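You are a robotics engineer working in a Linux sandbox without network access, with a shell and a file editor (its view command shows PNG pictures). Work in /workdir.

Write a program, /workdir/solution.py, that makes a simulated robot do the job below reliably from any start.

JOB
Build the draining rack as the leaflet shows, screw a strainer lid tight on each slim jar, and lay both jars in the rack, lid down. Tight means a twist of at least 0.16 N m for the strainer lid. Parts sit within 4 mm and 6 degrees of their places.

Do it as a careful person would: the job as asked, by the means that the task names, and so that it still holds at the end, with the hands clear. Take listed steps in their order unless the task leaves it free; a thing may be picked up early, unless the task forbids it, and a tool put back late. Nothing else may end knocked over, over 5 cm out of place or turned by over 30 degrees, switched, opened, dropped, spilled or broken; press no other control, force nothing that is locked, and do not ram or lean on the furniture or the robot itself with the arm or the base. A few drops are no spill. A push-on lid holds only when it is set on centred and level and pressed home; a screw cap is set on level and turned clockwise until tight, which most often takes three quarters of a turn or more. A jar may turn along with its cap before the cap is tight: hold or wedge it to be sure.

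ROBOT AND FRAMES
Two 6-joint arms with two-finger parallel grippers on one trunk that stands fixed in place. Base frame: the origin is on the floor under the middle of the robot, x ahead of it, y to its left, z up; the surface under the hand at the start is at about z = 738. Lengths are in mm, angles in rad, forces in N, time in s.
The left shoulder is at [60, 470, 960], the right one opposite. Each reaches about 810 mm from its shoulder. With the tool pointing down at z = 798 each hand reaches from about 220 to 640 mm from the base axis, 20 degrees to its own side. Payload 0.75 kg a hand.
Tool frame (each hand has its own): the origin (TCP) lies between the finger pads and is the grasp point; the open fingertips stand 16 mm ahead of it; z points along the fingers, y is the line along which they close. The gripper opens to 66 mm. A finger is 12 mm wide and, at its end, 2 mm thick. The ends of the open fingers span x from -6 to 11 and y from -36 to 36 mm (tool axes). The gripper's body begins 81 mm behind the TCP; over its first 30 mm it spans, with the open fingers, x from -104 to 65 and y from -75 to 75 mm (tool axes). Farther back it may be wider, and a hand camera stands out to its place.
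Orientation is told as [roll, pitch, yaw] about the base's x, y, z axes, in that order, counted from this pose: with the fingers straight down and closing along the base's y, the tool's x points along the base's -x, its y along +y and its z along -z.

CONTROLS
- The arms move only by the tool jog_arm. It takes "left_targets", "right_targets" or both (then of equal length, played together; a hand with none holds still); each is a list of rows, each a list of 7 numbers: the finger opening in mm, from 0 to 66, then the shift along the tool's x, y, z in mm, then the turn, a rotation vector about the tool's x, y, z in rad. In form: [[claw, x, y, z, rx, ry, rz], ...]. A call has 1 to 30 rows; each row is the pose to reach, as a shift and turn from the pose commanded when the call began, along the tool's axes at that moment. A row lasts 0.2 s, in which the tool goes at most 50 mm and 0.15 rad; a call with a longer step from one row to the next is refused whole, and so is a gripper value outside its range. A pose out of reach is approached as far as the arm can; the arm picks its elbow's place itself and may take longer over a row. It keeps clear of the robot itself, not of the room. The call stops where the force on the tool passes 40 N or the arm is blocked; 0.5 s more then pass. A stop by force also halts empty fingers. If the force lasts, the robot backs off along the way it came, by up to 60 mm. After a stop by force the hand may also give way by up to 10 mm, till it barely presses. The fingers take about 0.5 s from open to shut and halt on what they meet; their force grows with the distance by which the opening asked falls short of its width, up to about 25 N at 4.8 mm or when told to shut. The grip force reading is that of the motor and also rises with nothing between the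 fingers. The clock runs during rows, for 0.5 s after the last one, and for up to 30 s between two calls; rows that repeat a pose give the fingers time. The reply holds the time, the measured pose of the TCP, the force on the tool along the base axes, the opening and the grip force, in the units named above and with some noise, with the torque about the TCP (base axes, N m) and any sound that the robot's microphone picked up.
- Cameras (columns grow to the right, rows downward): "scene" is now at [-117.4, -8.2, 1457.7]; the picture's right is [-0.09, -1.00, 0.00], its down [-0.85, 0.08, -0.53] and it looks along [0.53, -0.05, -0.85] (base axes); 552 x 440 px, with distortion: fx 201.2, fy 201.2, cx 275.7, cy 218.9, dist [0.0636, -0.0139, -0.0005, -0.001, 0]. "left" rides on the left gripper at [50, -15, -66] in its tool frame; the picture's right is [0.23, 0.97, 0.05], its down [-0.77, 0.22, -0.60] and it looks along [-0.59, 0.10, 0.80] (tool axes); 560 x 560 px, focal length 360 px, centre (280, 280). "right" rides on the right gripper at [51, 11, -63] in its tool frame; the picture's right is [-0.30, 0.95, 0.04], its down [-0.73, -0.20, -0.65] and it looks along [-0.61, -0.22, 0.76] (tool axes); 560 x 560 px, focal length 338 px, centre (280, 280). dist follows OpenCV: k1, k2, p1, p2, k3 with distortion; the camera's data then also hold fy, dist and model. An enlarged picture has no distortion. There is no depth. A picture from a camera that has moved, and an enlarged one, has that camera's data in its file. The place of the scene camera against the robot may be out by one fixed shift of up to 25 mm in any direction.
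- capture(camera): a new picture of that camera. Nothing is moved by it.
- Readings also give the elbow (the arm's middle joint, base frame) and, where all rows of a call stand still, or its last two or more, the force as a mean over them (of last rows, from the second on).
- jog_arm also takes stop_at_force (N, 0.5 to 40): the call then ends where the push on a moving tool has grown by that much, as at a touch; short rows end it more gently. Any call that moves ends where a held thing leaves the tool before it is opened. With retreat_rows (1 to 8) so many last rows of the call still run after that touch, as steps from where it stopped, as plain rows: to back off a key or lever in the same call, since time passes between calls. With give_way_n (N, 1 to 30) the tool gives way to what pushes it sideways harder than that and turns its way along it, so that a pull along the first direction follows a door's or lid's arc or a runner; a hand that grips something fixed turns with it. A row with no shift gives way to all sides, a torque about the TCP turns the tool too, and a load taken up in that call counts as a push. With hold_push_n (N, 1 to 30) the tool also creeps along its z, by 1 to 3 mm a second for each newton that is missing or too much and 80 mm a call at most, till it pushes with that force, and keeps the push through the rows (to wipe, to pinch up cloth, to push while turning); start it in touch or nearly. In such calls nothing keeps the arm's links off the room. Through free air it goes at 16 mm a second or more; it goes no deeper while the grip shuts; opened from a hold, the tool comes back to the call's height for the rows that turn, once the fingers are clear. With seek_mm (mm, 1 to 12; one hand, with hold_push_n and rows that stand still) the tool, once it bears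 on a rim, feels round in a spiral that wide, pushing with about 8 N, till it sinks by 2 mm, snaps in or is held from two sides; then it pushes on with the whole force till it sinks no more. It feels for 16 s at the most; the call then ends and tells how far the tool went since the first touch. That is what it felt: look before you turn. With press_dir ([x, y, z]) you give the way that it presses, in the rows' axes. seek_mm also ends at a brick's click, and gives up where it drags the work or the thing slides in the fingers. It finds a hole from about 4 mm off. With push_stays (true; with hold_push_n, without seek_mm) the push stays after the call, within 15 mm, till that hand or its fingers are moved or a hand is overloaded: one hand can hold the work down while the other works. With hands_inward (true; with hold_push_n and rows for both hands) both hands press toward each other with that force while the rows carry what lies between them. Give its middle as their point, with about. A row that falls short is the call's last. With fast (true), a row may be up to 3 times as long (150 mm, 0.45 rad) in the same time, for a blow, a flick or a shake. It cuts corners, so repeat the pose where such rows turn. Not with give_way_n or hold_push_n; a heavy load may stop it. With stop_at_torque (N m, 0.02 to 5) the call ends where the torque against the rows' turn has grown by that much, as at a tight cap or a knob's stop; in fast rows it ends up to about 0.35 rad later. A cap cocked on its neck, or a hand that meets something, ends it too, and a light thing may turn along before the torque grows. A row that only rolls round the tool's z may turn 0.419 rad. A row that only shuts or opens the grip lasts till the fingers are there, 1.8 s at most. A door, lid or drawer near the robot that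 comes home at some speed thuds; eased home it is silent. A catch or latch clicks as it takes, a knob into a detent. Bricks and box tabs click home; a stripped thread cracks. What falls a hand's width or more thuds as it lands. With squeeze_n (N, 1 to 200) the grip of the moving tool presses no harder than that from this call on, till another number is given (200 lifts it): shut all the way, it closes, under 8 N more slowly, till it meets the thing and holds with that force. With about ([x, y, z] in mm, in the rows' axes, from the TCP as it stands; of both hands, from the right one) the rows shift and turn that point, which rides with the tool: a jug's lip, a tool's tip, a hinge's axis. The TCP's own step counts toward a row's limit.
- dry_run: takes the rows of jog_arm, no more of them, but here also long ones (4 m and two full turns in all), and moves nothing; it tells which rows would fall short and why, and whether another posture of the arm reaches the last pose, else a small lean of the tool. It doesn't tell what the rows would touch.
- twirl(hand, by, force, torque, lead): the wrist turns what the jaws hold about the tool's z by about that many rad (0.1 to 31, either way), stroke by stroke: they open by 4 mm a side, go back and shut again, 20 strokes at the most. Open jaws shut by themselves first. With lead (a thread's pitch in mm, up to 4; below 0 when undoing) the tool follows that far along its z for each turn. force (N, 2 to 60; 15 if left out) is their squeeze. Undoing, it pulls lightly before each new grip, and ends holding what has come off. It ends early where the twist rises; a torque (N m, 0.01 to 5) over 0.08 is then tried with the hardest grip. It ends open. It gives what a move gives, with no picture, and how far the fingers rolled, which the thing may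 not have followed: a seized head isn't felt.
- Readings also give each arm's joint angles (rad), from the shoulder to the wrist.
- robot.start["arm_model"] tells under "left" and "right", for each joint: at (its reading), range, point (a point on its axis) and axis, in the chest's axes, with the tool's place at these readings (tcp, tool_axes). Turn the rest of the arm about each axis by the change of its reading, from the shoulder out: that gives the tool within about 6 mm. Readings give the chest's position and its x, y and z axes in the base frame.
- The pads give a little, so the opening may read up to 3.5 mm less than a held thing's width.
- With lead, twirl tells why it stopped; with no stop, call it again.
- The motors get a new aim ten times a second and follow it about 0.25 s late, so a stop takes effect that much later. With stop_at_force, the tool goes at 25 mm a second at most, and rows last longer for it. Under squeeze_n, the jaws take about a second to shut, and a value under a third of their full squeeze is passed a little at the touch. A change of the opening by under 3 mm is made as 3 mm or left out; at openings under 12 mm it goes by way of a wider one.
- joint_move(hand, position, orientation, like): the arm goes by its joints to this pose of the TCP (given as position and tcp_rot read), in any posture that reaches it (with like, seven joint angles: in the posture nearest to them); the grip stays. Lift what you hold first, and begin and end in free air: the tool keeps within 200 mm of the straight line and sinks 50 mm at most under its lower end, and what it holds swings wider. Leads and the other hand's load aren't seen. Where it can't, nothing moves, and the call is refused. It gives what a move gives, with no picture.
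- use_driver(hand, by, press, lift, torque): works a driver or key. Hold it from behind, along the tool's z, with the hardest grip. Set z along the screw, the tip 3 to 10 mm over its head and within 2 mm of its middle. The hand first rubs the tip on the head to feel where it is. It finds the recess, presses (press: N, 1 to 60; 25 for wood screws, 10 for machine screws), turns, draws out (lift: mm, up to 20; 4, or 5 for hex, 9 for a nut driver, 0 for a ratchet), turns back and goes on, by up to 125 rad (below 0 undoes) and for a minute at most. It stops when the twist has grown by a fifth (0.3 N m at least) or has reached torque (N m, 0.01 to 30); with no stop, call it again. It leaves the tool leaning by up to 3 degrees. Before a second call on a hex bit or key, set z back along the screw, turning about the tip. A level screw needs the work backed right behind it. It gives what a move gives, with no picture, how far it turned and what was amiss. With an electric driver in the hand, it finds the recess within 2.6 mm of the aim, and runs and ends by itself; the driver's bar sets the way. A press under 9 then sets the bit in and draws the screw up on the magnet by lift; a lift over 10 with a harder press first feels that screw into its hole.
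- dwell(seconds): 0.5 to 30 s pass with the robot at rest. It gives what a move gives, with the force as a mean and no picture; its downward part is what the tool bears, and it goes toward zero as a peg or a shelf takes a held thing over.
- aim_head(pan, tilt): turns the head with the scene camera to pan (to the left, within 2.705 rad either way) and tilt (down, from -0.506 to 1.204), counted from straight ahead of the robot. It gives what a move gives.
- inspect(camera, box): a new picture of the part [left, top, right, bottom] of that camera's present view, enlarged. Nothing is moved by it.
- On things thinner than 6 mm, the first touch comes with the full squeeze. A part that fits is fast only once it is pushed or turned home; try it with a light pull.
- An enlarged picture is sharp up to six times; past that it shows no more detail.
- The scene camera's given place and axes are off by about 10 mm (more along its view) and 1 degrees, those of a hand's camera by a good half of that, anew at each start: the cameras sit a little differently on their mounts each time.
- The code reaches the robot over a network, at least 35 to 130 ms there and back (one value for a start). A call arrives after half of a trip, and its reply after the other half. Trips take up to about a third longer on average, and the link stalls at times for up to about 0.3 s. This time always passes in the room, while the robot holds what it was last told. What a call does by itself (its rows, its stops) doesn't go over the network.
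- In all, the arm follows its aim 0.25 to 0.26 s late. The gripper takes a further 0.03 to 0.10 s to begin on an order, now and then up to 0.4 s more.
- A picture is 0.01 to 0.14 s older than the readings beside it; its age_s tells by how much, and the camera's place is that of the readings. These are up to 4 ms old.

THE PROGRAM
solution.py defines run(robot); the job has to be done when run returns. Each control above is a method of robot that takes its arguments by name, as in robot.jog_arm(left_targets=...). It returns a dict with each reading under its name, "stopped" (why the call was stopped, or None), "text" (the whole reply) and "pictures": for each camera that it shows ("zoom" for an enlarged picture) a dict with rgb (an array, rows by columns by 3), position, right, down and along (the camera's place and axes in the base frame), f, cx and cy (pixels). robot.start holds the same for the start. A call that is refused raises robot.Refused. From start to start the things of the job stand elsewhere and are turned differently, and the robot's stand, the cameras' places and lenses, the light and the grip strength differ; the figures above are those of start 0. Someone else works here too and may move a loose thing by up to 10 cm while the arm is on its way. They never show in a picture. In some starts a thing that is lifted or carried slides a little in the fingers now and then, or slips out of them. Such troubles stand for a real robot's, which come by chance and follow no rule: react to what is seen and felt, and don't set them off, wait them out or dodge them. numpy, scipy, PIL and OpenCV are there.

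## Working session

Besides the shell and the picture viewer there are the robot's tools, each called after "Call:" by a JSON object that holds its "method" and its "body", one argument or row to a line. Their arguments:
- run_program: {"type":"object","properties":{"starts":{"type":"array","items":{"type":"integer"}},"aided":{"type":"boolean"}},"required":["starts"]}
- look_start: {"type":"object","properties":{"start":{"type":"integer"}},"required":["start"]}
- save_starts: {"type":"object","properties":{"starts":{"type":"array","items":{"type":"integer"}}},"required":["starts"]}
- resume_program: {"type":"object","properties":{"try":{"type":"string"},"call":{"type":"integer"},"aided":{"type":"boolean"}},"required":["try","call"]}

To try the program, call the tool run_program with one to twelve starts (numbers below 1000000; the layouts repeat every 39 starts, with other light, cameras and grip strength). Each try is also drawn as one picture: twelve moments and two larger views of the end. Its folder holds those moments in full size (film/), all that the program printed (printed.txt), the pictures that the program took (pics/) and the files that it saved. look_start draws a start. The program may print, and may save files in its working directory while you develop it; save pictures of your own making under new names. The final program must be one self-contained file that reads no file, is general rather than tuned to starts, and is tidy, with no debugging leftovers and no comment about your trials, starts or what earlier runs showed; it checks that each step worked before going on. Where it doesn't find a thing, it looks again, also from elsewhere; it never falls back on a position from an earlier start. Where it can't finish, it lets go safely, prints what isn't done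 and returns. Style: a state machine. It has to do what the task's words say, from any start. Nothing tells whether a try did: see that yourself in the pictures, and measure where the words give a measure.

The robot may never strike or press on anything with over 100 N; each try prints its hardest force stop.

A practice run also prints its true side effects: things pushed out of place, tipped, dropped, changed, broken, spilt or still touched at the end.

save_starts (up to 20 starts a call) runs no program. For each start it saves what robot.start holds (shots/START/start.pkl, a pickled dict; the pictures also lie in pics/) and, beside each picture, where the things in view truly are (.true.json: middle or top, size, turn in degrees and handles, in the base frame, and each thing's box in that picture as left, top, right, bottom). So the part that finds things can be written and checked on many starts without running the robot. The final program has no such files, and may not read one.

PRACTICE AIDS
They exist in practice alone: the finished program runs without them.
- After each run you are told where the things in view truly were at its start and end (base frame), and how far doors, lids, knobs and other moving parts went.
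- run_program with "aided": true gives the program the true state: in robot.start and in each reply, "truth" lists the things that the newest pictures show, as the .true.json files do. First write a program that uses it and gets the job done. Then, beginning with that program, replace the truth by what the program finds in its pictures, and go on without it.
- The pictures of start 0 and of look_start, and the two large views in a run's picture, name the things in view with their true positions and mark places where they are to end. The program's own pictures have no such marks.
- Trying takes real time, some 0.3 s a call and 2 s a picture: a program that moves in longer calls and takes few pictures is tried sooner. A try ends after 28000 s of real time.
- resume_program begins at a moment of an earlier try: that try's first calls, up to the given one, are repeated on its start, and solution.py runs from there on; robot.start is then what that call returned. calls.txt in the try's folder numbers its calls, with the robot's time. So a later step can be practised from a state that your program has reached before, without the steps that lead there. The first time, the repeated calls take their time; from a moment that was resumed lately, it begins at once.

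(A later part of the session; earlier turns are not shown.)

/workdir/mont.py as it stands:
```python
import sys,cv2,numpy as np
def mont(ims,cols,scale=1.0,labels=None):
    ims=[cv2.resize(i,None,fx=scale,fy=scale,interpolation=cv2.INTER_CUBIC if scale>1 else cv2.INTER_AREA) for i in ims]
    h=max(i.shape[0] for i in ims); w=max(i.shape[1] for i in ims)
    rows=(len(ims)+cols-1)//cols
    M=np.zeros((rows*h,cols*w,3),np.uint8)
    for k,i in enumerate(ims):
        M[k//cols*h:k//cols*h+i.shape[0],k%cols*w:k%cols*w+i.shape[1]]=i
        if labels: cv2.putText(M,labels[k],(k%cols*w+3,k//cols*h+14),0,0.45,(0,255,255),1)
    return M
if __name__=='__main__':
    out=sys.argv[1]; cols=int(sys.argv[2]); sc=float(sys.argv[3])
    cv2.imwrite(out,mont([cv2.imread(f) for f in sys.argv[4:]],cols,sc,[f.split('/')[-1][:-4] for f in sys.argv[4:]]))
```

```bash
cd /workdir && cat src/78_jars.py src/90_job.py
```

```text
# ---------------------------------------------------------------- screwing the lids on

HOLD_HEIGHT = 77.0
STATIONS = [(x, y) for x in range(440, 490, 8) for y in range(-85, -10, 8)]
STROKE = 140 * DEG
RISING, FIRM, TIGHT = 0.115, 0.26, 0.36  # torque readings (N m), which include up to 0.08 of the wrist's friction


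def from_beside(bearing, pitch, height):
    """A grip round an upright axis, the hand pointing along a bearing and pitched down, its camera below."""
    return pose(rot_z(bearing) @ rot_y(pitch - np.pi / 2) @ DOWN, (0, 0, height))


STEADYING = from_beside(-90 * DEG, 2.5 * DEG, HOLD_HEIGHT) @ shift(z=-2)


def upright(thing):
    """A frame that stands like a round thing and is not turned."""
    return frame(thing.at, thing.place[:3, 2], EY)


def station_merit(scene, jar, T):
    """How well the left hand can hold a jar that stands there while the right one turns over it."""
    if scene.right.room(T @ from_above((0, 0, 150), np.pi / 2)) < 0.03 or scene.left.room(T @ STEADYING) < 0.05:
        return -np.inf
    rooms = [scene.room(scene.left, T @ STEADYING @ shift(z=-back), FULL_OPEN, [jar, scene.right]) for back in (0, 12)]
    return min(*rooms, scene.standing_room(jar, T), 16)


def stationed(scene):
    """The open jars that stand where they can be closed."""
    return [jar for jar in scene.all('jar') if station_merit(scene, jar, upright(jar)) > 4]


def round_grips(scene, arm, thing, T, pitches, height, back):
    """Rated grips on a round thing that stands upright in the frame T."""
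    options = []
    for (rank, pitch), bearing in product(enumerate(pitches), np.arange(0, 360, 12) * DEG):
        grip = T @ from_beside(bearing, pitch * DEG, height)
        ease = min(arm.room(grip), arm.room(backed_off(grip, back)))
        if ease > 0.07:
            room = min(scene.room(arm, backed_off(grip, way), FULL_OPEN, [thing], False) for way in (0, back / 2))
            aside = abs(wrap(bearing - heading(T[:3, 3] - SHOULDERS[arm.hand])))
            options.append((min(room, 12) + 12 * min(ease, 0.25) - 1.5 * rank - aside, thing, inverse(thing.place) @ grip))
    return options


def best_round_grip(scene, things, *manner):
    options = [option for thing in things for option in round_grips(scene, scene.right, thing, upright(thing), *manner)]
    return best_of(options, 'the hand does not get at a %s' % things[0].kind)


def take_jar(scene):
    scene.park(scene.left)
    jar, grip = best_round_grip(scene, scene.all('jar'), (70, 60, 80, 50), HOLD_HEIGHT, 70)
    scene.close_in(scene.right, jar, grip, FULL_OPEN, 70)
    scene.pick_up(scene.right, jar, 12)


def stand_jar(scene):
    places = [scene.table.place @ shift(x, y) for x, y in STATIONS]
    options = [(station_merit(scene, scene.right.load, T) - norm(T[:3, 3] - SHOULDERS['right']) / 20, T) for T in places]
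    scene.set_down(scene.right, *best_of(options, 'there is no place to close a jar'))
    scene.let_go(scene.right, FULL_OPEN, 70)


def hold_jar(scene):
    arm, jar = scene.left, stationed(scene)[0]
    scene.watch(scene.right, jar.at + 60 * EZ, 75 * DEG, 45 * DEG)
    scene.close_in(arm, jar, inverse(jar.place) @ upright(jar) @ STEADYING, FULL_OPEN, 55, scene.right)
    scene.shut(arm, jar, WIDTHS['jar'])
    jar.loosen(doubt((1.5, 1.5, 0.1), (0.3, 0.3, 0)))
    scene.confirm(jar, scene.right, None)
    arm.take_over(jar)


def sits_on(lid, jar):
    T = inverse(jar.place) @ lid.place
    return norm(T[:2, 3]) < 4 and LID_TIGHT - 4 < T[2, 3] < LID_LOOSE + 2.5 and T[2, 2] > np.cos(5 * DEG)


def take_lid(scene):
    begun = [lid for lid in scene.all('lid') if sits_on(lid, scene.left.load)]
    lid, grip = best_round_grip(scene, begun or scene.all('lid'), (90,), 18.5, 50)
    scene.close_in(scene.right, lid, grip @ shift(x=-3), FULL_OPEN, 50)
    scene.pick_up(scene.right, lid, 0 if begun else 30)


def over_jar(scene, height, roll, aside=(0, 0)):
    """The right tool's pose that has the lid at a height over the held jar's bottom, with this roll of the wrist."""
    arm, over = scene.right, scene.left.load.place @ shift(*aside, height)
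    return arm.bringing(over @ pose(rot_z(arm.tool.motor_angles(arm.bringing(over))[5] - roll)))


def set_lid(scene):
    arm, lid, cameras = scene.right, scene.right.load, (scene.left, None, scene.right)
    scene.travel(arm, over_jar(scene, JAR_HEIGHT + 20, -STROKE))
    scene.measure(cameras, lid)
    for aside in ((0, 0), (2, 0), (-1, 1.7), (-1, -1.7)):
        arm.reach(over_jar(scene, JAR_HEIGHT + 6, -STROKE, aside), 4.0, tries=2)
        scene.measure(cameras, lid)
        arm.line(over_jar(scene, LID_LOOSE - 0.5, -STROKE, aside), 2.0, free=False, push=-2 * EZ)
        scene.measure(cameras, lid)
        if sits_on(lid, scene.left.load):
            return
    raise Trouble('the lid does not go onto the neck')


def grip_lid_anew(scene):
    """Opens the fingers, rolls the wrist back for another stroke and shuts them again."""
    arm, lid = scene.right, scene.right.load
    height = apply(inverse(scene.left.load.place), lid.at)[2]
    way_back = [over_jar(scene, height, roll) for roll in np.linspace(arm.tool.q[5], -STROKE, 36)]
    arm.line(way_back[0], 25.0, free=False)
    arm.grip(FULL_OPEN)
    arm.follow([arm.tool.motor_angles(T) for T in way_back], free=False)
    scene.shut(arm, lid, WIDTHS['lid'])
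    lid.loosen(doubt(1.5, 0.5))
    scene.measure((scene.left, arm), lid)


def screw_lid(scene):
    """Turns the lid clockwise step by step, in short steps once the twist rises, until it is tight."""
    arm, lid, jar = scene.right, scene.right.load, scene.left.load
    twists, turned = [0.0], 0.0
    while twists[-1] < TIGHT and sum(twist > FIRM for twist in twists) < 5:
        if turned > 1300 * DEG:
            raise Trouble('the lid does not get tight')
        if arm.tool.q[5] > STROKE:
            grip_lid_anew(scene)
        step = (5 if twists[-1] > RISING or max(twists) > 0.2 else 20) * DEG
        arm.line(over_jar(scene, LID_TIGHT + 1, arm.tool.q[5] + step), 25.0, free=False, push=-2 * EZ)
        twists.append(arm.reply['right_torque'][2])
        turned += step
    arm.line(over_jar(scene, LID_TIGHT, arm.tool.q[5] - 2 * DEG), 25.0, free=False)
    jar.loosen(doubt((2, 2, 0), 0))
    scene.measure((scene.left, None, arm), lid)
    if apply(inverse(jar.place), lid.at)[2] > LID_TIGHT + 3:
        raise Trouble('the lid jams before it is down')
    join(scene, jar, lid)


def join(scene, jar, lid):
    """Makes one thing of a jar and its lid; the right hand keeps the first one, the left hand the second."""
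    keeper = scene.left if scene.all('closed jar') else scene.right
    scene.things.remove(lid)
    jar.kind = 'closed jar'
    jar.put(keeper.tool, inverse(keeper.place) @ lid.place @ shift(z=-LID_TIGHT), doubt(1, (0.7, 0.7, 0)))
    keeper.load, scene.other(keeper).load = jar, None
    scene.let_go(scene.other(keeper), FULL_OPEN, 50)


# ---------------------------------------------------------------- laying the jars in the rack

BAYS = (BAY_X, -BAY_X)
SIDEWAYS = ((2.5, 10, 18), HOLD_HEIGHT, 55)
JAR_AXIS = np.array([(0, 0, 20.0), (0, 0, 105.0)])


def bay_pose(bay):
    """A closed jar's pose on the base: lying on the upper two rails, its lid against the rings of the lowest."""
    R = rot_x(135 * DEG)
    low, middle = [R.T @ (bay, y, z + TRAY_FLOOR) for y, z in NOTCHES[:2]]
    return pose(R) @ shift(bay, middle[1] + ROD_RADIUS + JAR_RADIUS, low[2] - RING_RADIUS - LID_TIGHT - LID_HEIGHT)


def bay_offsets(jar, base, bay):
    """How far two points of the jar's axis are from their places in a bay."""
    return apply(inverse(base.place @ bay_pose(bay)) @ jar.place, JAR_AXIS) - JAR_AXIS


def lies_in_bay(jar, base, bay):
    return np.abs(bay_offsets(jar, base, bay)).max() < 4


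def bedded(scene):
    """For each bay the jar that has been left in it, or None."""
    return {bay: next((jar for jar in scene.resting('closed jar') if lies_in_bay(jar, scene.base, bay)), None) for bay in BAYS}


def put_jar_aside(scene):
    """Stands the first closed jar where the right hand can later take it from the side."""
    arm, jar, options = scene.right, scene.right.load, []
    for x, y in product((310, 340, 370), (-230, -260, -290)):
        T = scene.table.place @ shift(x, y)
        merit = max([option[0] for option in round_grips(scene, arm, jar, T, *SIDEWAYS)], default=-np.inf)
        options.append((merit + scene.standing_room(jar, T) - norm(T[:3, 3] - jar.at) / 50, T))
    scene.set_down(arm, *best_of(options, 'there is no place to put the jar aside'))
    scene.let_go(arm, FULL_OPEN, 40)


def take_closed_jar(scene):
    scene.park(scene.left)
    standing_jars = [jar for jar in scene.all('closed jar') if jar not in bedded(scene).values()]
    jar, grip = best_round_grip(scene, standing_jars, *SIDEWAYS)
    scene.close_in(scene.right, jar, grip @ shift(z=-2), FULL_OPEN, 55)
    scene.pick_up(scene.right, jar, 15)


def lay_jar(scene):
    arm, options = scene.left if scene.left.load else scene.right, []
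    helper, jar, base = scene.other(arm), arm.load, scene.base
    free = [bay for bay, lying in bedded(scene).items() if not lying]
    scene.park(helper)
    for (rank, bay), spin in product(enumerate(free), np.arange(0, 360, 3) * DEG):
        lie = bay_pose(bay) @ pose(rot_z(spin))
        T = arm.bringing(base.place @ lie)
        ease = min(arm.room(T), arm.room(shift(z=40) @ T))
        if T[2, 2] < -0.3 and ease > 0:
            options.append((min(scene.room(arm, T, FULL_OPEN, loaded=False), 6) + 30 * min(ease, 0.1) - 5 * rank, bay, lie))
    bay, lie = best_of(options, 'the hand does not get at the bays')

    def move(height, step):
        arm.line(arm.bringing(base.place @ shift(z=height) @ lie), step, free=False)
        scene.measure((helper, None, arm), jar, base)
        return bay_offsets(jar, base, bay)

    scene.travel(arm, arm.bringing(base.place @ shift(z=35) @ lie), 25.0)
    scene.watch(helper, apply(base.place @ lie, JAR_AXIS[1]), 95 * DEG * SIDE_SIGN[helper.hand], 40 * DEG)
    jar.loosen(doubt(1.5, 2))
    scene.measure((helper, None, arm), jar, base)
    for height in (18, 8, -1):
        move(height, 3.0)
    if not lies_in_bay(jar, base, bay):
        raise Trouble('the jar does not go down into its bay')
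    scene.let_go(arm, FULL_OPEN, up=70, onto=base)
    scene.measure((helper, None, arm), jar, base)


# ---------------------------------------------------------------- the job as a state machine

WORK = {step.__name__: step for step in (
    draw_base, take_side, slot_side, right_side, take_rail, lay_rail, take_jar, stand_jar, hold_jar, take_lid, set_lid,
    screw_lid, put_jar_aside, take_closed_jar, lay_jar, put_down)}
MOST_VISITS, MOST_TROUBLES = 9, 14
EMPTY = (None, None)


def things_to_do(scene):
    """What is left of the job, in the leaflet's order."""
    sides = scene.all('base') and all(slotted(scene).values())
    rails = sides and all(notched(scene))
    done = {'sides': sides, 'rails': rails, 'lids': len(scene.all('closed jar')) == COUNTS['jar'],
            'jars': rails and all(bedded(scene).values())}
    return [part for part in done if not done[part]]


class Job:
    """Each state is a method here or a function in WORK; a trouble in any of them leads to `recover`."""

    def __init__(self, robot):
        self.robot, self.scene = robot, Workplace(robot)
        self.visits, self.surveyed = Counter(), False

    def survey(self):
        """Finds the things with the head's camera and lets each hand learn its errors by looking at them."""
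        scene = self.scene
        for arm in scene.arms:
            arm.anchor()
            scene.park(arm)
        scene.start_afresh()
        scene.aim_head()
        views = scene.overview()
        for kind in ('lid', 'jar', 'rail', 'base'):
            scene.discover(kind, views)
        for arm, own in ((scene.left, scene.all('rail')), (scene.right, scene.all('lid', 'jar'))):
            scene.find_fingers(arm)
            for things, stands in ((scene.all('base'), ((0, 52), (-0.7, 44), (0.7, 58))), (own, ((1.7, 65), (0, 62), (-1.7, 65)))):
                if things:
                    scene.go_round(arm, middle_of(things), stands)
            scene.park(arm)
        found = list(scene.things)
        scene.take_stock(scene.overview())
        if scene.things != found and self.visits['survey'] < 3:
            raise Trouble('something was moved while the hands took their bearings')
        self.surveyed = True
        return 'search'

    def check(self):
        self.scene.take_stock(self.scene.overview())
        return 'search' if self.scene.wanted else 'decide'

    def search(self):
        """Looks for what is missing: where it was, then all over the table, first from afar and then from near by."""
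        scene = self.scene
        for arm in scene.arms[::-1]:
            scene.park(arm)
        views = scene.overview()
        for kind in CLEAREST:
            scene.recall(kind, None)
            if kind in BOARD_LOADS:
                scene.discover_board(kind, views)
            elif kind != 'side':
                scene.discover(kind, views)
        for thing in scene.wanted:
            hints = [apply(board.place, (92, 0, 0)) for board in scene.all('jar board')] + [apply(scene.table.place, SWEEP[0])]
            scene.seek(thing.kind, thing.at if thing.parent else hints[0], views)
            if thing in scene.missing:
                raise Trouble('a %s is nowhere to be seen' % thing.kind)
        return 'decide'

    def decide(self):
        """The next step, by what is left to do and by what the left and the right hand hold."""
        scene = self.scene
        part = (things_to_do(scene) + [None])[0]
        loads = tuple(arm.load and arm.load.kind for arm in scene.arms)
        if part and not base_is_placed(scene):
            steps = {EMPTY: 'draw_base'}
        elif part == 'sides':
            steps = {EMPTY: 'take_side', (None, 'side'): 'slot_side'}
        elif part == 'rails':
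            steps = {EMPTY: 'right_side' if splayed(scene) and self.visits['right_side'] < 4 else 'take_rail', ('rail', None): 'lay_rail'}
        elif part == 'lids':
            steps = {EMPTY: 'take_jar', (None, 'jar'): 'stand_jar', ('jar', None): 'take_lid', (None, 'closed jar'): 'put_jar_aside'}
            if loads == ('jar', 'lid'):
                steps[loads] = 'screw_lid' if sits_on(scene.right.load, scene.left.load) else 'set_lid'
            elif loads in (EMPTY, (None, 'lid')) and stationed(scene):
                steps[loads] = 'hold_jar'
        elif part == 'jars':
            steps = {EMPTY: 'take_closed_jar', ('closed jar', None): 'lay_jar', (None, 'closed jar'): 'lay_jar'}
        else:
            steps = {EMPTY: 'finish'}
        return steps.get(loads, 'put_down')

    def recover(self):
        scene = self.scene
        lid = scene.right.load
        scene.disengage(scene.right, lid in scene.all('lid') and any(sits_on(lid, jar) for jar in scene.all('jar')))
        scene.disengage(scene.left, scene.left.load in scene.all('jar'))
        return 'check' if self.surveyed else 'survey'

    def finish(self):
        """With the hands clear, makes sure that everything has stayed in place."""
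        scene = self.scene
        for arm in scene.arms:
            scene.park(arm)
        scene.look(None, scene.base, *scene.riders('side', 'rail', 'closed jar'))
        if self.check() == 'search' or things_to_do(scene):
            raise Trouble('not everything has stayed in place')
        print('The rack is built, and both jars lie in it with their lids tight.')
        return 'done'

    def give_up(self):
        """Sets down what the hands hold, takes them clear and tells what is not done."""
        scene = self.scene
        self.attempt(self.recover)
        for arm in scene.arms[::-1]:
            if arm.load:
                self.attempt(put_down, scene)
            self.attempt(scene.park, arm)
        print('Not done: ' + ', '.join(things_to_do(scene) or ['the last check']))
        return 'done'

    def attempt(self, action, *arguments):
        """What the action gives, or 'recover' if it runs into trouble."""
        try:
            return action(*arguments)
        except (Trouble, self.robot.Refused) as trouble:
            print('%s: %s' % (action.__name__, trouble))
            return 'recover'

    def step(self, state):
        self.visits[state] += 1
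        if self.visits['recover'] > MOST_TROUBLES or state in WORK and self.visits[state] > MOST_VISITS:
            return self.give_up()
        if state not in WORK:
            return self.attempt(getattr(self, state))
        return self.attempt(WORK[state], self.scene) or ('decide' if any(arm.load for arm in self.scene.arms) else 'check')

    def run(self, state='survey'):
        while state != 'done':
            state = self.step(state)


def run(robot):
    Job(robot).run()
```

```bash
cd /workdir && cat dev/harness.py dev/again.py; cat build.sh res.sh lg.sh; cat dev/sub.py; ls runs dev
```

```text
# ======== dev harness
import pickle, time, os, traceback
np.set_printoptions(precision=2,suppress=True,linewidth=200)
class Dev:
    n=0; state=''; truth=[]; view=None; im=None; t0=time.time(); t=0; quiet=False
class Spy:
    def __init__(s,robot): s._r=robot; s.start=robot.start; s.Refused=robot.Refused; Dev.truth=robot.start.get('truth') or []; os.makedirs('ov',exist_ok=True); record('start',{},robot.start)
    def __getattr__(s,name):
        f=getattr(s._r,name)
        def g(**kw):
            try: r=f(**kw)
            except s.Refused as e: log('REFUSED',name,e); record(name,kw,str(e)); raise
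            record(name,kw,r); Dev.n+=1; Dev.t=r.get('t',Dev.t)
            if r.get('truth') and kw.get('camera')=='scene': watch_truth(r['truth'])
            if r.get('stopped'): log('STOPPED',r['stopped'])
            for l in r['text'].split('\n'):
                if not l.startswith(('t:','left_','right_','chest','head','taken','stopped')) and 'joints allow' not in l and 'times; it has' not in l: log('TEXT',l)
            return r
        return g
def watch_truth(truth):
    old=list(Dev.truth);new=[]
    pairs=sorted((norm(np.subtract(t['centre'],o['centre']))+.3*abs(t['tilt']-o['tilt']),i,j) for i,t in enumerate(truth) for j,o in enumerate(old) if t['name']==o['name'] and t['name'] in NAMES)
    ui,uj=set(),set()
    for d,i,j in pairs:
        if i in ui or j in uj: continue
        ui.add(i);uj.add(j);t=truth[i]
        if d>2.5:
            sc=Dev.job.scene;k=NAMES[t['name']];tag='MOVED'
            for arm in sc.arms:
                L=arm.load
                if L and (L.kind==k or L.kind=='closed jar' and k in('jar','lid')):
                    tag='carried'
            if k=='base' and Dev.state=='draw_base' and min(a.claw for a in sc.arms)==0: tag='carried'
            log(tag,k,old[j]['centre'],'->',t['centre'],t['yaw'],t['tilt']);old[j]=t
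    Dev.truth=old+[t for i,t in enumerate(truth) if i not in ui and t['name'] in NAMES]
_print=print
def print(*a):
    _print(*a)
    if not getattr(Dev,'offline',0): log('PRINT',*a)
def log(*a):
    with open('log.txt','a') as f: _print(f'[{Dev.n} {Dev.t:.0f}s/{time.time()-Dev.t0:.0f}]',*a,file=f)
def tw(T): return to_twist(T)/[1,1,1,DEG,DEG,DEG]
_Match=Match
class Match(_Match):
    def __init__(s,view,shape,guess,spread,others=()):
        s.surprise=0
        _Match.__init__(s,view,shape,guess,spread,others)
        if Dev.quiet: return
        if Dev.view is not view: Dev.view=view; Dev.im=np.ascontiguousarray((255*(view.rgb[:,:,::-1]/255)**0.7).astype(np.uint8))
        o=s.outline; sup=s.support if s.quality else np.zeros(len(o))
        for u,w in zip(view.pixels(apply(s.T,o.points)),sup): cv2.circle(Dev.im,tuple(int(round(x*16)) for x in u),12,(0,255,255) if w>.4 else (0,0,255),-1,cv2.LINE_AA,4)
        arm=getattr(view,'arm',None)
        cv2.imwrite(f'ov/{Dev.n:04d}.jpg',Dev.im[::-1,::-1] if arm else Dev.im)
        kind=[k for k in SHAPES if SHAPES[k][0] is shape[0]]
        log('  match',arm.hand if arm else 'scene',*kind,f'n={len(o)} q={s.quality:.2f} s={s.surprise:.1f}',tw(inverse(guess)@s.T))
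NAMES={'rack base':'base','rack side':'side','rack rail':'rail','slim jar':'jar','strainer lid':'lid','jar board':'jar board','rail board':'rail board'}
def true_pose(t):
    k=NAMES[t['name']];R=rot_z(t['yaw']*DEG);foot=t['centre'][:2]+t['foot_top_z'][:1]
    if k=='base': return pose(R,foot)@shift(y=6)
    if k=='rail': return pose(R@rot_z(np.pi/2),t['centre'])
    return pose(R if k not in('jar','lid') else np.eye(3),foot)
def from_truth(sc):
    tz=[t for t in Dev.truth if t['name']=='rack base'][0]['foot_top_z'][0]
    for t in Dev.truth:
        if t['name'] in NAMES:
            k=NAMES[t['name']]
            sc.add(k,shift(z=-tz)@true_pose(t),{'rail':doubt((8,8,3),(0,2,2)),'jar':doubt((8,8,.5),(.1,.1,0)),'lid':doubt((8,8,.5),(.2,.2,0))}.get(k,doubt((8,8,.5),(.1,.1,2))))
def compare(sc,*things):
    for th in things or sc.things:
        c=apply(th.place,HULLS[th.kind].centre)
        ts=[t for t in Dev.truth if NAMES.get(t['name'])==th.kind]
        if ts:
            t=min(ts,key=lambda t:norm(c-t['centre']));log('  truth',th.kind,t['centre'],t['yaw'],t['tilt'],'est-true',c-t['centre'],round(heading(th.place[:3,0])/DEG,1))

def record(name,kw,r):
    if getattr(Dev,'offline',0): return
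    if isinstance(r,dict) and r.get('pictures'): r=dict(r,pictures={k:dict(p,rgb=cv2.imencode('.png',p['rgb'])[1]) for k,p in r['pictures'].items()})
    with open('rec.pkl','ab') as f: pickle.dump((name,kw,r),f)
class _P(pickle.Pickler):
    def persistent_id(s,o):
        if isinstance(o,type) and globals().get(o.__name__) is o: return 'c',o.__name__
        if type(o) is Spy: return 'r',0
        if type(o) is list:
            for k,v in SHAPES.items():
                if v is o: return 's',k
class _U(pickle.Unpickler):
    def persistent_load(s,p): return globals()[p[1]] if p[0]=='c' else s.robot if p[0]=='r' else SHAPES[p[1]]
RESUME=None;STOP=None
_step=Job.step
def step(job,state):
    Dev.state=state
    if state!='decide': log('STATE',state)
    if not os.path.exists(f'job{Dev.n}.pkl'):
        with open(f'job{Dev.n}.pkl','wb') as f: _P(f).dump((job,state))
    if state==STOP: return 'done'
    return _step(job,state)
Job.step=step
def run(robot):
    robot=Spy(robot)
    if RESUME:
        u=_U(open('/workdir/runs/%s/job%d.pkl'%RESUME,'rb'));u.robot=robot;job,state=u.load();Dev.n=RESUME[1]
    else: job,state=Job(robot),'survey'
    Dev.job=job
    try: job.run(state)
    except Exception: log(traceback.format_exc());print('EXC',traceback.format_exc()[-200:])
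    compare(job.scene)
    for th in job.scene.things: log('END',th.kind,th.at,round(heading(th.place[:3,0])/DEG,1))

def logged(name,fmt):
    f=globals()[name]
    def g(*a,**k):
        r=f(*a,**k)
        if traceback.extract_stack(limit=2)[0].name in ('move','measure'): log(name.upper(),*fmt(r,*a))
        return r
    globals()[name]=g
logged('foot_offsets',lambda r,*a:(r.ravel(),'lean %.1f'%(outward_lean(*a)/DEG)))
logged('rail_offsets',lambda r,sc,rail,n:(r.ravel(),'in base',apply(inverse(sc.base.place),rail.at),[round(outward_lean(s,sc.base,k)/DEG,1).item() for k,s in slotted(sc).items()]))
logged('bay_offsets',lambda r,*a:(r.ravel(),))
_over=over_jar
def over_jar(scene,*a):
    if traceback.extract_stack(limit=2)[0].name in ('set_lid','screw_lid'):
        arm=scene.right;off=inverse(scene.left.load.place)@arm.load.place
        log('LID',off[:3,3],off[:2,2]/DEG,'M',arm.reply['right_torque'][2],arm.reply['left_torque'][2],'q6 %.0f'%(arm.tool.q[5]/DEG),arm.width)
    return _over(scene,*a)
_lose=Scene.lose
def lose(s,t): log('LOST',t.kind,t.at);_lose(s,t)
Scene.lose=lose
_fit=Scene.fit
def fit(s,view,thing,slack=None):
    before=thing.T;m=_fit(s,view,thing,slack);d=tw(inverse(before)@thing.T)
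    if slack is not None and (norm(d[:3])>4 or norm(d[3:])>4): log('SLID' if s.held(thing) else 'SHIFTED',thing.kind,d.round(1))
    if slack is not None and m.refuted: log('REFUTED',thing.kind,view.arm.hand if view.arm else 'scene')
    return m
Scene.fit=fit
"""offline replay of a recorded run: again(run[,from_call]) ; output in /tmp/w"""
import glob,pickle,sys,os
for f in sorted(glob.glob('/workdir/src/*.py'))+['/workdir/dev/harness.py']: exec(compile(open(f).read(),f,'exec'))
class End(BaseException): pass
def records(run):
    out=[]
    with open(f'/workdir/runs/{run}/rec.pkl','rb') as f:
        while True:
            try: out.append(pickle.load(f))
            except EOFError: return out
def dec(r): return dict(r,pictures={k:dict(p,rgb=cv2.imdecode(p['rgb'],1)) for k,p in r['pictures'].items()}) if r.get('pictures') else r
class Tape:
    class Refused(Exception): pass
    def __init__(s,rec): s.start=dec(rec[0][2]);s.rec=rec[1:];s.until=10**9
    def __getattr__(s,name):
        def g(**kw):
            if not s.rec or s.rec[0][0]!=name or Dev.n>=s.until or kw.get('camera')!=s.rec[0][1].get('camera'): raise End(f'{Dev.n} {name}')
            r=s.rec.pop(0)[2]
            if isinstance(r,str): raise s.Refused(r)
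            return dec(r)
        return g
def load(run,n=0,until=10**9):
    Dev.offline=1;os.makedirs('/tmp/w/ov',exist_ok=True);os.chdir('/tmp/w');open('log.txt','w')
    t=Tape(records(run));t.until=until;first=min(int(f.split('job')[-1][:-4]) for f in glob.glob(f'/workdir/runs/{run}/job*.pkl'))
    robot=Spy(t);k=n-first
    while k:
        r=t.rec.pop(0);k-=not isinstance(r[2],str)
        if isinstance(r[2],dict) and r[2].get('truth') and r[1].get('camera')=='scene': Dev.truth=r[2]['truth']
    u=_U(open(f'/workdir/runs/{run}/job{n}.pkl','rb'));u.robot=robot;Dev.n=n
    Dev.job,state=u.load();return Dev.job,state
def again(run,n=0,until=10**9):
    job,state=load(run,n,until);Dev.job=job
    try: job.run(state)
    except End as e: print('tape ends',e)
    return job
if __name__=='__main__': again(sys.argv[1],*map(int,sys.argv[2:]))
#!/bin/bash
cd /workdir; cat src/*.py "$@" > solution.py; python3 -m py_compile solution.py
#!/bin/bash
# res.sh run call [extra files]
echo "RESUME=('$1',$2)" > /tmp/res.py; shift; shift; /workdir/build.sh dev/harness.py /tmp/res.py "$@"
#!/bin/bash
# lg.sh run from to [pattern]
awk -v a=$2 -v b=$3 '{n=substr($1,2)+0; if($1!~/^\[/ || (n>=a && n<=b)) print}' runs/$1/log.txt | grep -E "${4:-.}" | sed -E 's/ [0-9]+s\/[0-9]+\]/]/; s/  +/ /g; s/\.0([],])/\1/g' | cut -c1-150
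def sub(f,a,b,n=1):
    f='/workdir/'+f; s=open(f).read(); assert a in s,(f,a); open(f,'w').write(s.replace(a,b,n))
def between(f,a,b,new):
    f='/workdir/'+f;s=open(f).read();i=s.index(a);j=s.index(b,i) if b else len(s);open(f,'w').write(s[:i]+new+s[j:])
dev:
again.py
ba.py
ba2.py
base.py
bl.py
cal1.py
cal2.py
cal3.py
collect.py
common.py
e1.py
e2.py
e3.py
e4.py
e5.py
e6.py
e7.py
e8.py
e9.py
fing.py
grab_sides.py
harness.py
kin_test.py
lib.py
off.py
pic.py
rd.py
rect.py
replay.py
shapes0.py
shp.py
sub.py
t_base.py
t_cam.py
t_det.py
t_show.py
t_sidepic.py
t_sides.py

runs:
002_start1
003_start0
004_start0
005_start0
006_start2
006_start4
006_start7
007_start0
007_start1
007_start3
007_start6
007_start9
008_start0
009_start0
010_start2
010_start7
011_start1
011_start11
011_start2
011_start4
011_start5
011_start8
012_start10
012_start11
012_start4
012_start42
012_start45
012_start48
012_start5
012_start8
013_start0
013_start1
013_start5
013_start8
014_start5
014_start8
015_start8
016_start8
017_start8
018_start8
019_start0
019_start1
019_start2
019_start3
019_start4
019_start5
019_start6
019_start7
020_start0
020_start1
020_start10
020_start11
020_start2
020_start3
020_start4
020_start5
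020_start6
020_start7
020_start8
020_start9
```

```bash
cd /workdir && ls runs/020_start0 | head -50; ls runs/020_start0/film; cat dev/pic.py; df -h . | tail -1
```

```text
calls.txt
film
film.png
job0.pkl
job121.pkl
job124.pkl
job139.pkl
job176.pkl
job179.pkl
job195.pkl
job228.pkl
job231.pkl
job249.pkl
job274.pkl
job277.pkl
job293.pkl
job321.pkl
job324.pkl
job343.pkl
job370.pkl
job373.pkl
job391.pkl
job398.pkl
job401.pkl
job405.pkl
job407.pkl
job41.pkl
job410.pkl
job416.pkl
job432.pkl
job447.pkl
job460.pkl
job50.pkl
job503.pkl
job510.pkl
job513.pkl
job530.pkl
job536.pkl
job539.pkl
job556.pkl
job573.pkl
job588.pkl
job628.pkl
job652.pkl
job655.pkl
job671.pkl
job694.pkl
job698.pkl
job87.pkl
job90.pkl
00_0s.png
01_35s.png
02_87s.png
03_118s.png
04_167s.png
05_236s.png
06_333s.png
07_458s.png
08_635s.png
09_744s.png
10_870s.png
11_977s.png
"""pic.py cols scale run:call ... -> /tmp/m.png (raw pictures; call with 'o' suffix = overlay)"""
from again import *
from mont import mont
ims=[];names=[];cache={}
for a in sys.argv[3:]:
    if ':' in a: run,a=a.split(':')
    if a.endswith('o') and not os.path.exists(f'/workdir/runs/{run}/ov/{int(a[:-1]):04d}.jpg'): print('no',a);continue
    if a.endswith('o'): ims.append(cv2.imread(f'/workdir/runs/{run}/ov/{int(a[:-1]):04d}.jpg'))
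    else:
        if run not in cache: cache={run:[x for x in records(run) if not isinstance(x[2],str)]}
        first=min(int(f.split('job')[-1][:-4]) for f in glob.glob(f'/workdir/runs/{run}/job*.pkl'))
        name,kw,r=cache[run][int(a)-first];im=(255*(list(dec(r)['pictures'].values())[0]['rgb'][:,:,::-1]/255)**.7).astype(np.uint8)
        ims.append(np.ascontiguousarray(im if kw.get('camera')=='scene' else im[::-1,::-1]))
    names.append(run[-7:]+':'+a)
cv2.imwrite('/tmp/m.png',mont(ims,int(sys.argv[1]),float(sys.argv[2]),names))
/dev/vda        252G   13G   69G  16% /
```

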